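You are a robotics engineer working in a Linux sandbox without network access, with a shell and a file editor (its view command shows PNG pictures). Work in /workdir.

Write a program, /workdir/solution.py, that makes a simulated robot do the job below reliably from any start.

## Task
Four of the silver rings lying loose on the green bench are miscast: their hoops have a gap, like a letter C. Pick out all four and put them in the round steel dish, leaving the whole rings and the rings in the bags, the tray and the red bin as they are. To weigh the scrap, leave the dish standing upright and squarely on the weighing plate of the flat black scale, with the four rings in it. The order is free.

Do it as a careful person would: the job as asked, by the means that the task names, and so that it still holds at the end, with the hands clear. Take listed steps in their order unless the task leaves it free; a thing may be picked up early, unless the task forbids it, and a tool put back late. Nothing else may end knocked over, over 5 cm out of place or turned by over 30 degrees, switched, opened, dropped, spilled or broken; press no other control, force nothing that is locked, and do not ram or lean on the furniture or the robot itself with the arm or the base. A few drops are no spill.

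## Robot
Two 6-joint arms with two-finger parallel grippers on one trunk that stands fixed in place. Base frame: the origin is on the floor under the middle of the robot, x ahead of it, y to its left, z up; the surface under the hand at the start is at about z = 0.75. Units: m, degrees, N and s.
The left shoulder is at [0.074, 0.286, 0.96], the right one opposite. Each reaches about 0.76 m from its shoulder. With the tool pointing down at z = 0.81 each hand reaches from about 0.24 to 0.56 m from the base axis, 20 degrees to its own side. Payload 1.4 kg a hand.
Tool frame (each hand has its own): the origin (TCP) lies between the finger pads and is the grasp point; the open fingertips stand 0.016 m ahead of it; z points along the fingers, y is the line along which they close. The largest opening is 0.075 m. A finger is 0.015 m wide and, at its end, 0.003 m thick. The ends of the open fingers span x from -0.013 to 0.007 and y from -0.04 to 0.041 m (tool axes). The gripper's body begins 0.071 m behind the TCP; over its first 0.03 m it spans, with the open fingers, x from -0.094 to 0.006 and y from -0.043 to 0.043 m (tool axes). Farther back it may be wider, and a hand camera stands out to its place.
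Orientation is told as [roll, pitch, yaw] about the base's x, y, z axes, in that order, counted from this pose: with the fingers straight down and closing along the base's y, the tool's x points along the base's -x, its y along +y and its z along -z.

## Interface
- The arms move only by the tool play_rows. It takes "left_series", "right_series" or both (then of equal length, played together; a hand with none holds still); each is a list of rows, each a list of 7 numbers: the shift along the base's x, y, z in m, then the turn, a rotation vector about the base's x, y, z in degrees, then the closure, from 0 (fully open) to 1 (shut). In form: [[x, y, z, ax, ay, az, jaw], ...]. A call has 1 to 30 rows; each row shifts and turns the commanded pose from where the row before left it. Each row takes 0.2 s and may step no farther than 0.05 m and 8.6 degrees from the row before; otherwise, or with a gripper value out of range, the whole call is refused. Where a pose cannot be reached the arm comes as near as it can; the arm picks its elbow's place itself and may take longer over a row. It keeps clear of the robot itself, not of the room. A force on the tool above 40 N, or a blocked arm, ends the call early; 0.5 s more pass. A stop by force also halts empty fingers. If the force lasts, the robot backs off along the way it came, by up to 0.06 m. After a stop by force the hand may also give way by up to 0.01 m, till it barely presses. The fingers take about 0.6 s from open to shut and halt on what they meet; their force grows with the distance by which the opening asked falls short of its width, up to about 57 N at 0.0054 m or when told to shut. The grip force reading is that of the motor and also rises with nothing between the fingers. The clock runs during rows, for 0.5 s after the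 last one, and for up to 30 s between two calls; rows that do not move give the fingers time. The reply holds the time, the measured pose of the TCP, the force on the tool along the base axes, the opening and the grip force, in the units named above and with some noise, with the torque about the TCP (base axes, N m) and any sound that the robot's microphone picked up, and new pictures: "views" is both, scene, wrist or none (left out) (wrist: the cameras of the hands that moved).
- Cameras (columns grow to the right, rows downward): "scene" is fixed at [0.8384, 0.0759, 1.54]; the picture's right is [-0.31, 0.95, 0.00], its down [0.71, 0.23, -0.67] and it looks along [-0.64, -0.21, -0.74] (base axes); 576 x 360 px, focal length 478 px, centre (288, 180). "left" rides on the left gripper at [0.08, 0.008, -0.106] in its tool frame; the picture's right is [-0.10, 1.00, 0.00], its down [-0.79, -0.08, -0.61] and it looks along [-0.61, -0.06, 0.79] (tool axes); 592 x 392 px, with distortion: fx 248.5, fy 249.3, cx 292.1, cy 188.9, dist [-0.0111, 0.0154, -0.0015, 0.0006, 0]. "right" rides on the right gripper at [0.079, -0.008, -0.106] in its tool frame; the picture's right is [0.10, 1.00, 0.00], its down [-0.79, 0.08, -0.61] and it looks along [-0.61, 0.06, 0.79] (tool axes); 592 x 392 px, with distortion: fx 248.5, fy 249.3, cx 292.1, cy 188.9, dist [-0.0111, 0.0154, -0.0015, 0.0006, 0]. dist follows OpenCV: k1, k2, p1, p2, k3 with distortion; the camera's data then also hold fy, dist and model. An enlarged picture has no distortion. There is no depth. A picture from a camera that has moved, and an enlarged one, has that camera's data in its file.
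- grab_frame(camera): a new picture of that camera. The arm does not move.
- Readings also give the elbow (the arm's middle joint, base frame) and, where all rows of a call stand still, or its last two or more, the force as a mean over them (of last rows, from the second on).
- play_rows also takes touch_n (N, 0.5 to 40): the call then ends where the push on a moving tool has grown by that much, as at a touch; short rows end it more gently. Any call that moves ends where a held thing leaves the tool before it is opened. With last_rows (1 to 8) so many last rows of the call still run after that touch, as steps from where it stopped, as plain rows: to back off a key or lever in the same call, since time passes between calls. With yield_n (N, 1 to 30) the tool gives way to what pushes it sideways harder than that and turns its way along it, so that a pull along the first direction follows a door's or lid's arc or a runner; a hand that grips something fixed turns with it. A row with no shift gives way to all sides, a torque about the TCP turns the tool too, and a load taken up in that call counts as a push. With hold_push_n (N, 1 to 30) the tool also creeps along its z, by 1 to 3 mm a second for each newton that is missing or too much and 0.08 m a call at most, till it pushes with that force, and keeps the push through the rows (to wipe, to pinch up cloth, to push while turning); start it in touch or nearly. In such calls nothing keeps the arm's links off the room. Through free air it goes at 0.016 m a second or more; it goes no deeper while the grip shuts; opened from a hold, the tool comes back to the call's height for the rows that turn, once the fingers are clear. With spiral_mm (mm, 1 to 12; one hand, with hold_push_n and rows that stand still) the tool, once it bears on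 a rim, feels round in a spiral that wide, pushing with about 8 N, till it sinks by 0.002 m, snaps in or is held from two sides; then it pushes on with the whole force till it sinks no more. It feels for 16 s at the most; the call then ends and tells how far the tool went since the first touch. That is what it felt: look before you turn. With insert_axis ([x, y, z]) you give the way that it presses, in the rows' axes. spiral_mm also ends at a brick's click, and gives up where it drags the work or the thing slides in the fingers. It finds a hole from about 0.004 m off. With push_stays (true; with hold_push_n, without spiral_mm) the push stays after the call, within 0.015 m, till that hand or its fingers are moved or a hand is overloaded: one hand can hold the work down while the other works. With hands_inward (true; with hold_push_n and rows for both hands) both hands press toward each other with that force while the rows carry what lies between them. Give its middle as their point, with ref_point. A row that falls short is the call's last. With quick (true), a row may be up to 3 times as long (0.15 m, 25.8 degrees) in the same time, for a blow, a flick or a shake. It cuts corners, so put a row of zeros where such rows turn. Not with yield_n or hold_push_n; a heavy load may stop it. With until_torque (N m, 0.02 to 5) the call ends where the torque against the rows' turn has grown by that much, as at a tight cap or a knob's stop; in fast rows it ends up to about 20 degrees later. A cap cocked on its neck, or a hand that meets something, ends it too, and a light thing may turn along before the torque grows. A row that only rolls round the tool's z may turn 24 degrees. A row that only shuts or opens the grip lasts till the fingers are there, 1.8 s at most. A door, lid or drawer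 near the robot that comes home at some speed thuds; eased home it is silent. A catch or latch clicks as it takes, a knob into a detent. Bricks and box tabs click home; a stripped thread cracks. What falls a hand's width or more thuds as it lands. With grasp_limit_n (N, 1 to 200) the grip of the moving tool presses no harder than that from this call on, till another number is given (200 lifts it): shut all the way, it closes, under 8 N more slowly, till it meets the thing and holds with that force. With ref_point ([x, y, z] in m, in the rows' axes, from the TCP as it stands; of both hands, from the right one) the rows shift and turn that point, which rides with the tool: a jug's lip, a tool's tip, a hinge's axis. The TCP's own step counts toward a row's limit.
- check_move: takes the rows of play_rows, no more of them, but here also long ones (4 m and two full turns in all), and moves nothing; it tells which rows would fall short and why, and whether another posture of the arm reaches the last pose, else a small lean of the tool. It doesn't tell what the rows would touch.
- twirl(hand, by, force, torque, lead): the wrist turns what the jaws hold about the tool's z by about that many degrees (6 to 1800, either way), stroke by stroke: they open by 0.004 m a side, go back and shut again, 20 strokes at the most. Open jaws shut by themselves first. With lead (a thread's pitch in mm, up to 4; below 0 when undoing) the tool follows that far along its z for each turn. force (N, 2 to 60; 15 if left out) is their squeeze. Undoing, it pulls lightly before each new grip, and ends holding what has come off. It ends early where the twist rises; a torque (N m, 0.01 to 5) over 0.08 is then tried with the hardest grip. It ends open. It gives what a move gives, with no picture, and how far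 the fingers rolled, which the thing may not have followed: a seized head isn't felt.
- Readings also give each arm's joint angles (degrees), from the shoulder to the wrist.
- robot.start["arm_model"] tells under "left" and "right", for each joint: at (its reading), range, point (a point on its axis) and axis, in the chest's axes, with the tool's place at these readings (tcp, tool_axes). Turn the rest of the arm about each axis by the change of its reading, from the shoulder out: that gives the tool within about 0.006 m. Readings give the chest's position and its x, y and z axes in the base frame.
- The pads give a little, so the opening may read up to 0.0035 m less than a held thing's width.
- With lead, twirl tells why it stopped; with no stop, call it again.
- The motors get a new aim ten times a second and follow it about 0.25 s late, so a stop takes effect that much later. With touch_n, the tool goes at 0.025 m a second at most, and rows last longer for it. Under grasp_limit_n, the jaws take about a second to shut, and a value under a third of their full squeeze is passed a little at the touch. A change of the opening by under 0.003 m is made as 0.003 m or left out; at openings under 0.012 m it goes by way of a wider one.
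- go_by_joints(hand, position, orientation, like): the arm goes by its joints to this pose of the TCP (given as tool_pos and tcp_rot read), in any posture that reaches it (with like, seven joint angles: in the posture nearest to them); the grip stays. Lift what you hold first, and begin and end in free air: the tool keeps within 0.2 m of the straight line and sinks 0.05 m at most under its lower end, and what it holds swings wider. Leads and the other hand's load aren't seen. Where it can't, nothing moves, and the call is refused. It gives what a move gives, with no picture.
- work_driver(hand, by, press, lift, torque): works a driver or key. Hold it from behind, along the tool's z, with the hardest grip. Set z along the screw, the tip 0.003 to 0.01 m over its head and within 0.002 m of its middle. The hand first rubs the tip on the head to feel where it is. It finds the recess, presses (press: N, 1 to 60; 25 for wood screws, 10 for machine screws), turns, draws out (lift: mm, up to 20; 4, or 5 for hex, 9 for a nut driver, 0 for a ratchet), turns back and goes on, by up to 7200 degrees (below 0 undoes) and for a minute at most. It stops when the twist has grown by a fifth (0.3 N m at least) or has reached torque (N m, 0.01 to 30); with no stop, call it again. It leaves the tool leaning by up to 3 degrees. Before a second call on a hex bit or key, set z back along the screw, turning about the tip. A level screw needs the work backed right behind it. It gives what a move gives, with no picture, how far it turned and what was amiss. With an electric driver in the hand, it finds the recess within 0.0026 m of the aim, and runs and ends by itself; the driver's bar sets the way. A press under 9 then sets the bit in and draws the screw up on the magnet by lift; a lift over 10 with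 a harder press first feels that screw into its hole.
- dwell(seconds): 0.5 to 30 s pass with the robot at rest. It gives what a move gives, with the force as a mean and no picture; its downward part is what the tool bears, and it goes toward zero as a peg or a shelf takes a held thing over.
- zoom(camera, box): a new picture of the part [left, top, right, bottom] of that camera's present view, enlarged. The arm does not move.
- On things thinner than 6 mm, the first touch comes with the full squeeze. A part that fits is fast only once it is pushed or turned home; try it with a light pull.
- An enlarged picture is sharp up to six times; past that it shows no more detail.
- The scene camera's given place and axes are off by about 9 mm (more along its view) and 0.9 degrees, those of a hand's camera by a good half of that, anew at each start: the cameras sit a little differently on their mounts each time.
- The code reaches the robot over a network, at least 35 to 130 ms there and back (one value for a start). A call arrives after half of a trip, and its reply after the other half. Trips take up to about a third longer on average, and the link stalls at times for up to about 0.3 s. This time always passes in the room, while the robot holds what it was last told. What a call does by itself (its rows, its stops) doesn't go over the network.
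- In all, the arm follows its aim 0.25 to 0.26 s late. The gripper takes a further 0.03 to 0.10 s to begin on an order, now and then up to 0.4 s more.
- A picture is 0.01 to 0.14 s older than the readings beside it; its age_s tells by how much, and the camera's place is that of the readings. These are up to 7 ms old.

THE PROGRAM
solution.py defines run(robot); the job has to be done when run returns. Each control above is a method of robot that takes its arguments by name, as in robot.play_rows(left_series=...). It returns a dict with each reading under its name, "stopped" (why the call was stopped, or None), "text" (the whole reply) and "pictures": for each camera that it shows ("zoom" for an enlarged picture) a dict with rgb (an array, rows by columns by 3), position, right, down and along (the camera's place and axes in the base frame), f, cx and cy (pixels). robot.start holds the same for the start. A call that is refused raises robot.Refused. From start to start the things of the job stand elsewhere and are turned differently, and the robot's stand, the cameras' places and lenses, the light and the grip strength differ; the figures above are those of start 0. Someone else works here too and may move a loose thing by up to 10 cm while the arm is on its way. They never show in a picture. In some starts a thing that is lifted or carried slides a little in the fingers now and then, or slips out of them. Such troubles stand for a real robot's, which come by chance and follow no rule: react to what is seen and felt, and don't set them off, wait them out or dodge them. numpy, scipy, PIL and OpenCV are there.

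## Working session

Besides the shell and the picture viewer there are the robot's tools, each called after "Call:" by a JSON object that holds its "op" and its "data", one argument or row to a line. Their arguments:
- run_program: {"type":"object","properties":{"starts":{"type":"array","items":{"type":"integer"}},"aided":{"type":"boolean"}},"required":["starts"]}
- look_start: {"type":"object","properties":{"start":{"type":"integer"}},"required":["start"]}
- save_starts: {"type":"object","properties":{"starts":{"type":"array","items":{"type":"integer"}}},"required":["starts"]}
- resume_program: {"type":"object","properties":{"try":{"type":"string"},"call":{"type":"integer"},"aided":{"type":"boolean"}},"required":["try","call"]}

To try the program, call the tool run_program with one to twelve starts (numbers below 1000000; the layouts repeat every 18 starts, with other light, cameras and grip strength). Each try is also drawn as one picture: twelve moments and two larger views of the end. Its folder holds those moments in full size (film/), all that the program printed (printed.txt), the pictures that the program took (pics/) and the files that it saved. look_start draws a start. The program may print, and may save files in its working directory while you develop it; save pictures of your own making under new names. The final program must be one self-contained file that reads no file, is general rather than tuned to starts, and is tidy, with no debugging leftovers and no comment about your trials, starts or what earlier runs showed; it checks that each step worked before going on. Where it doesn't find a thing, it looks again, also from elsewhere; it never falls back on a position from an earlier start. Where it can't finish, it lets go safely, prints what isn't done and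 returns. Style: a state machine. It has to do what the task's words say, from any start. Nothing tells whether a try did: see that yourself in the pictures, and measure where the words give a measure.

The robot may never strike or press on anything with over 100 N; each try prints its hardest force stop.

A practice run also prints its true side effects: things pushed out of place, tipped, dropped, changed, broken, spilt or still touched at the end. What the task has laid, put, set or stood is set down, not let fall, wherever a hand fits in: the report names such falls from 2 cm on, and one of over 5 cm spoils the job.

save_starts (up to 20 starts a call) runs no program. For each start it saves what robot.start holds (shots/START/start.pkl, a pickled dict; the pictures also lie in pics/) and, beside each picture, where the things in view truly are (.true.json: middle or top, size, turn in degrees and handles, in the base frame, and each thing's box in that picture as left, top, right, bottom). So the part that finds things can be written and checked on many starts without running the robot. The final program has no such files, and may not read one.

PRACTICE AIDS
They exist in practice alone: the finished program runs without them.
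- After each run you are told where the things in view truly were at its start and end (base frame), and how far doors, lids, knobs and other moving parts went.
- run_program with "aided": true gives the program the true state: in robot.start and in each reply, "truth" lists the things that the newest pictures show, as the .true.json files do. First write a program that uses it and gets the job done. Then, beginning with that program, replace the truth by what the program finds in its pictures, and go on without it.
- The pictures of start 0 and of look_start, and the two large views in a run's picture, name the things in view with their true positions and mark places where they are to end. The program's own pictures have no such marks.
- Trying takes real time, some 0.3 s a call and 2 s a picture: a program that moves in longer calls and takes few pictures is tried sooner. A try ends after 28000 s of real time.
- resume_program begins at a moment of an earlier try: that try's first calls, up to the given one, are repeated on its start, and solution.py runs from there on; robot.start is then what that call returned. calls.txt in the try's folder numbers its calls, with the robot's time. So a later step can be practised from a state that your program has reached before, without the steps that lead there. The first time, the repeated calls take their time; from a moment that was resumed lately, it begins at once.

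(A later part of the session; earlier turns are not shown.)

View /workdir/w/ends.png

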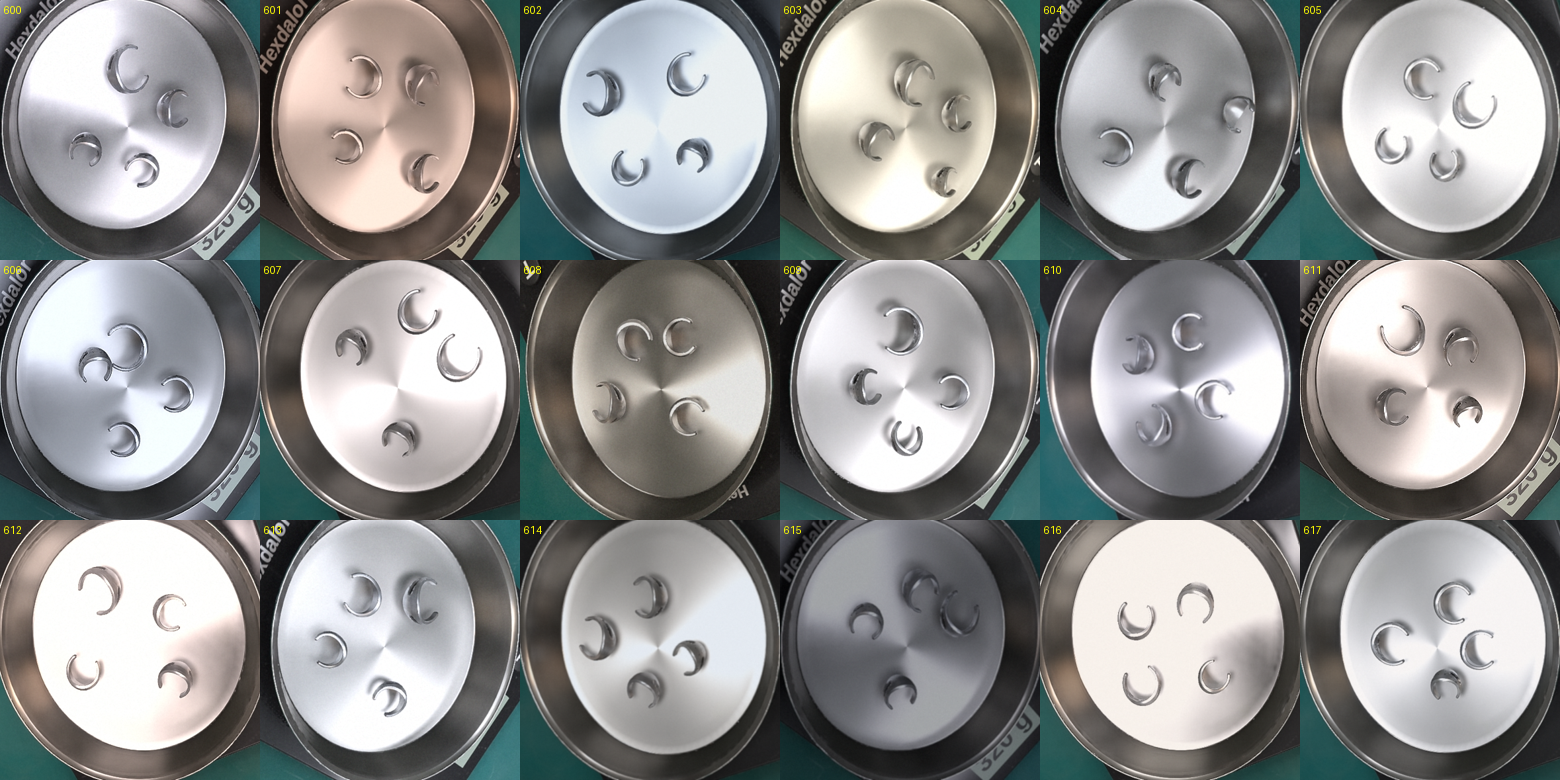

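View /workdir/w/moved.png

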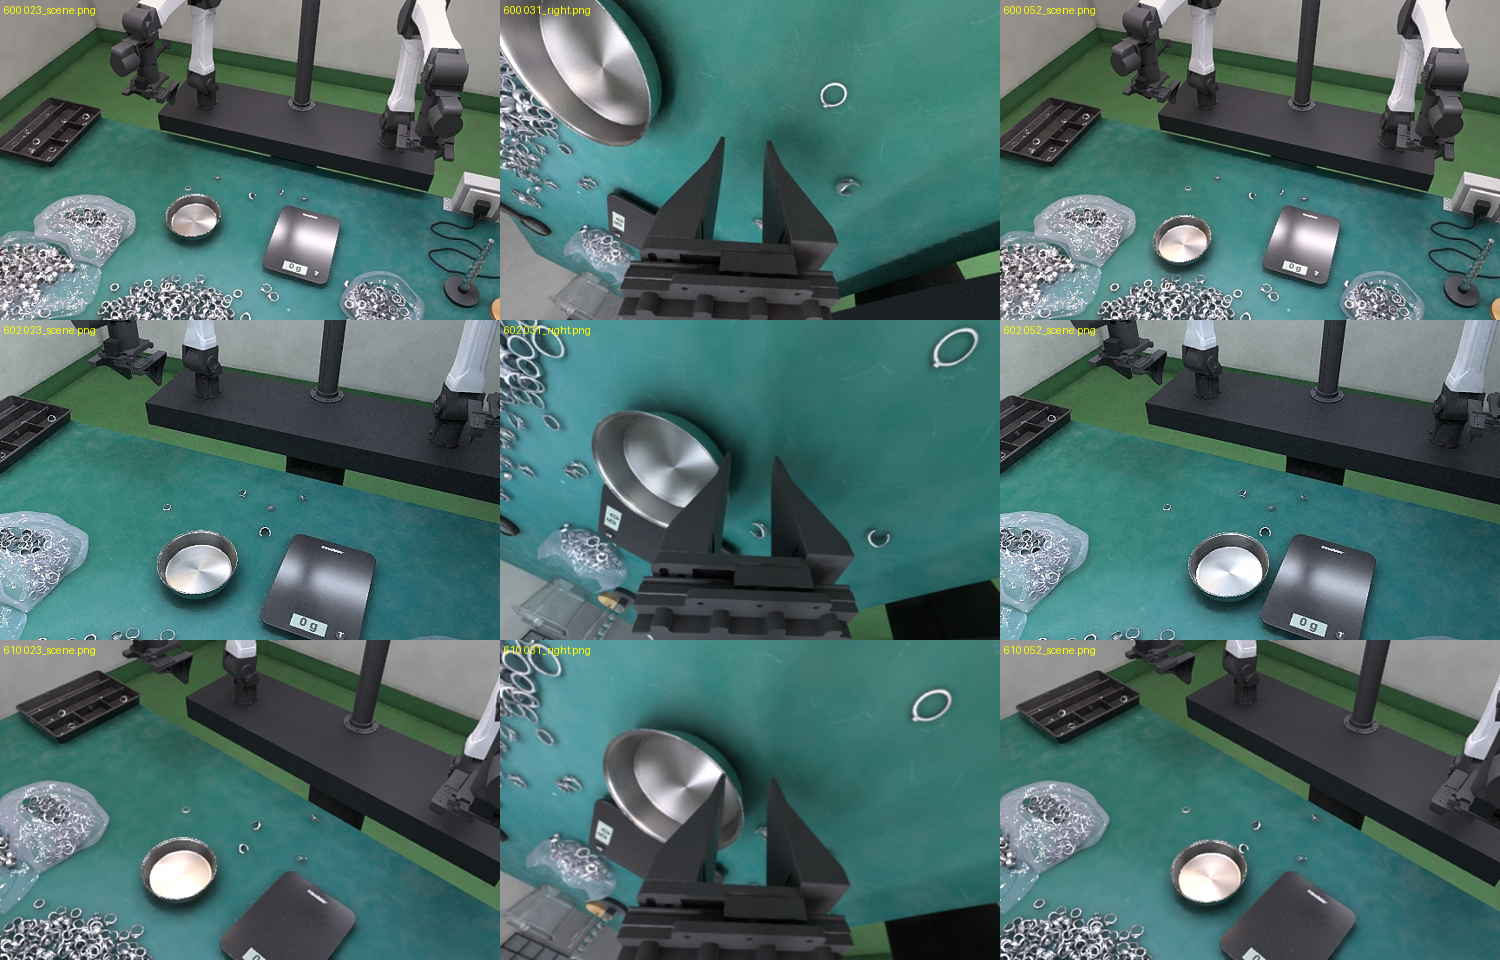

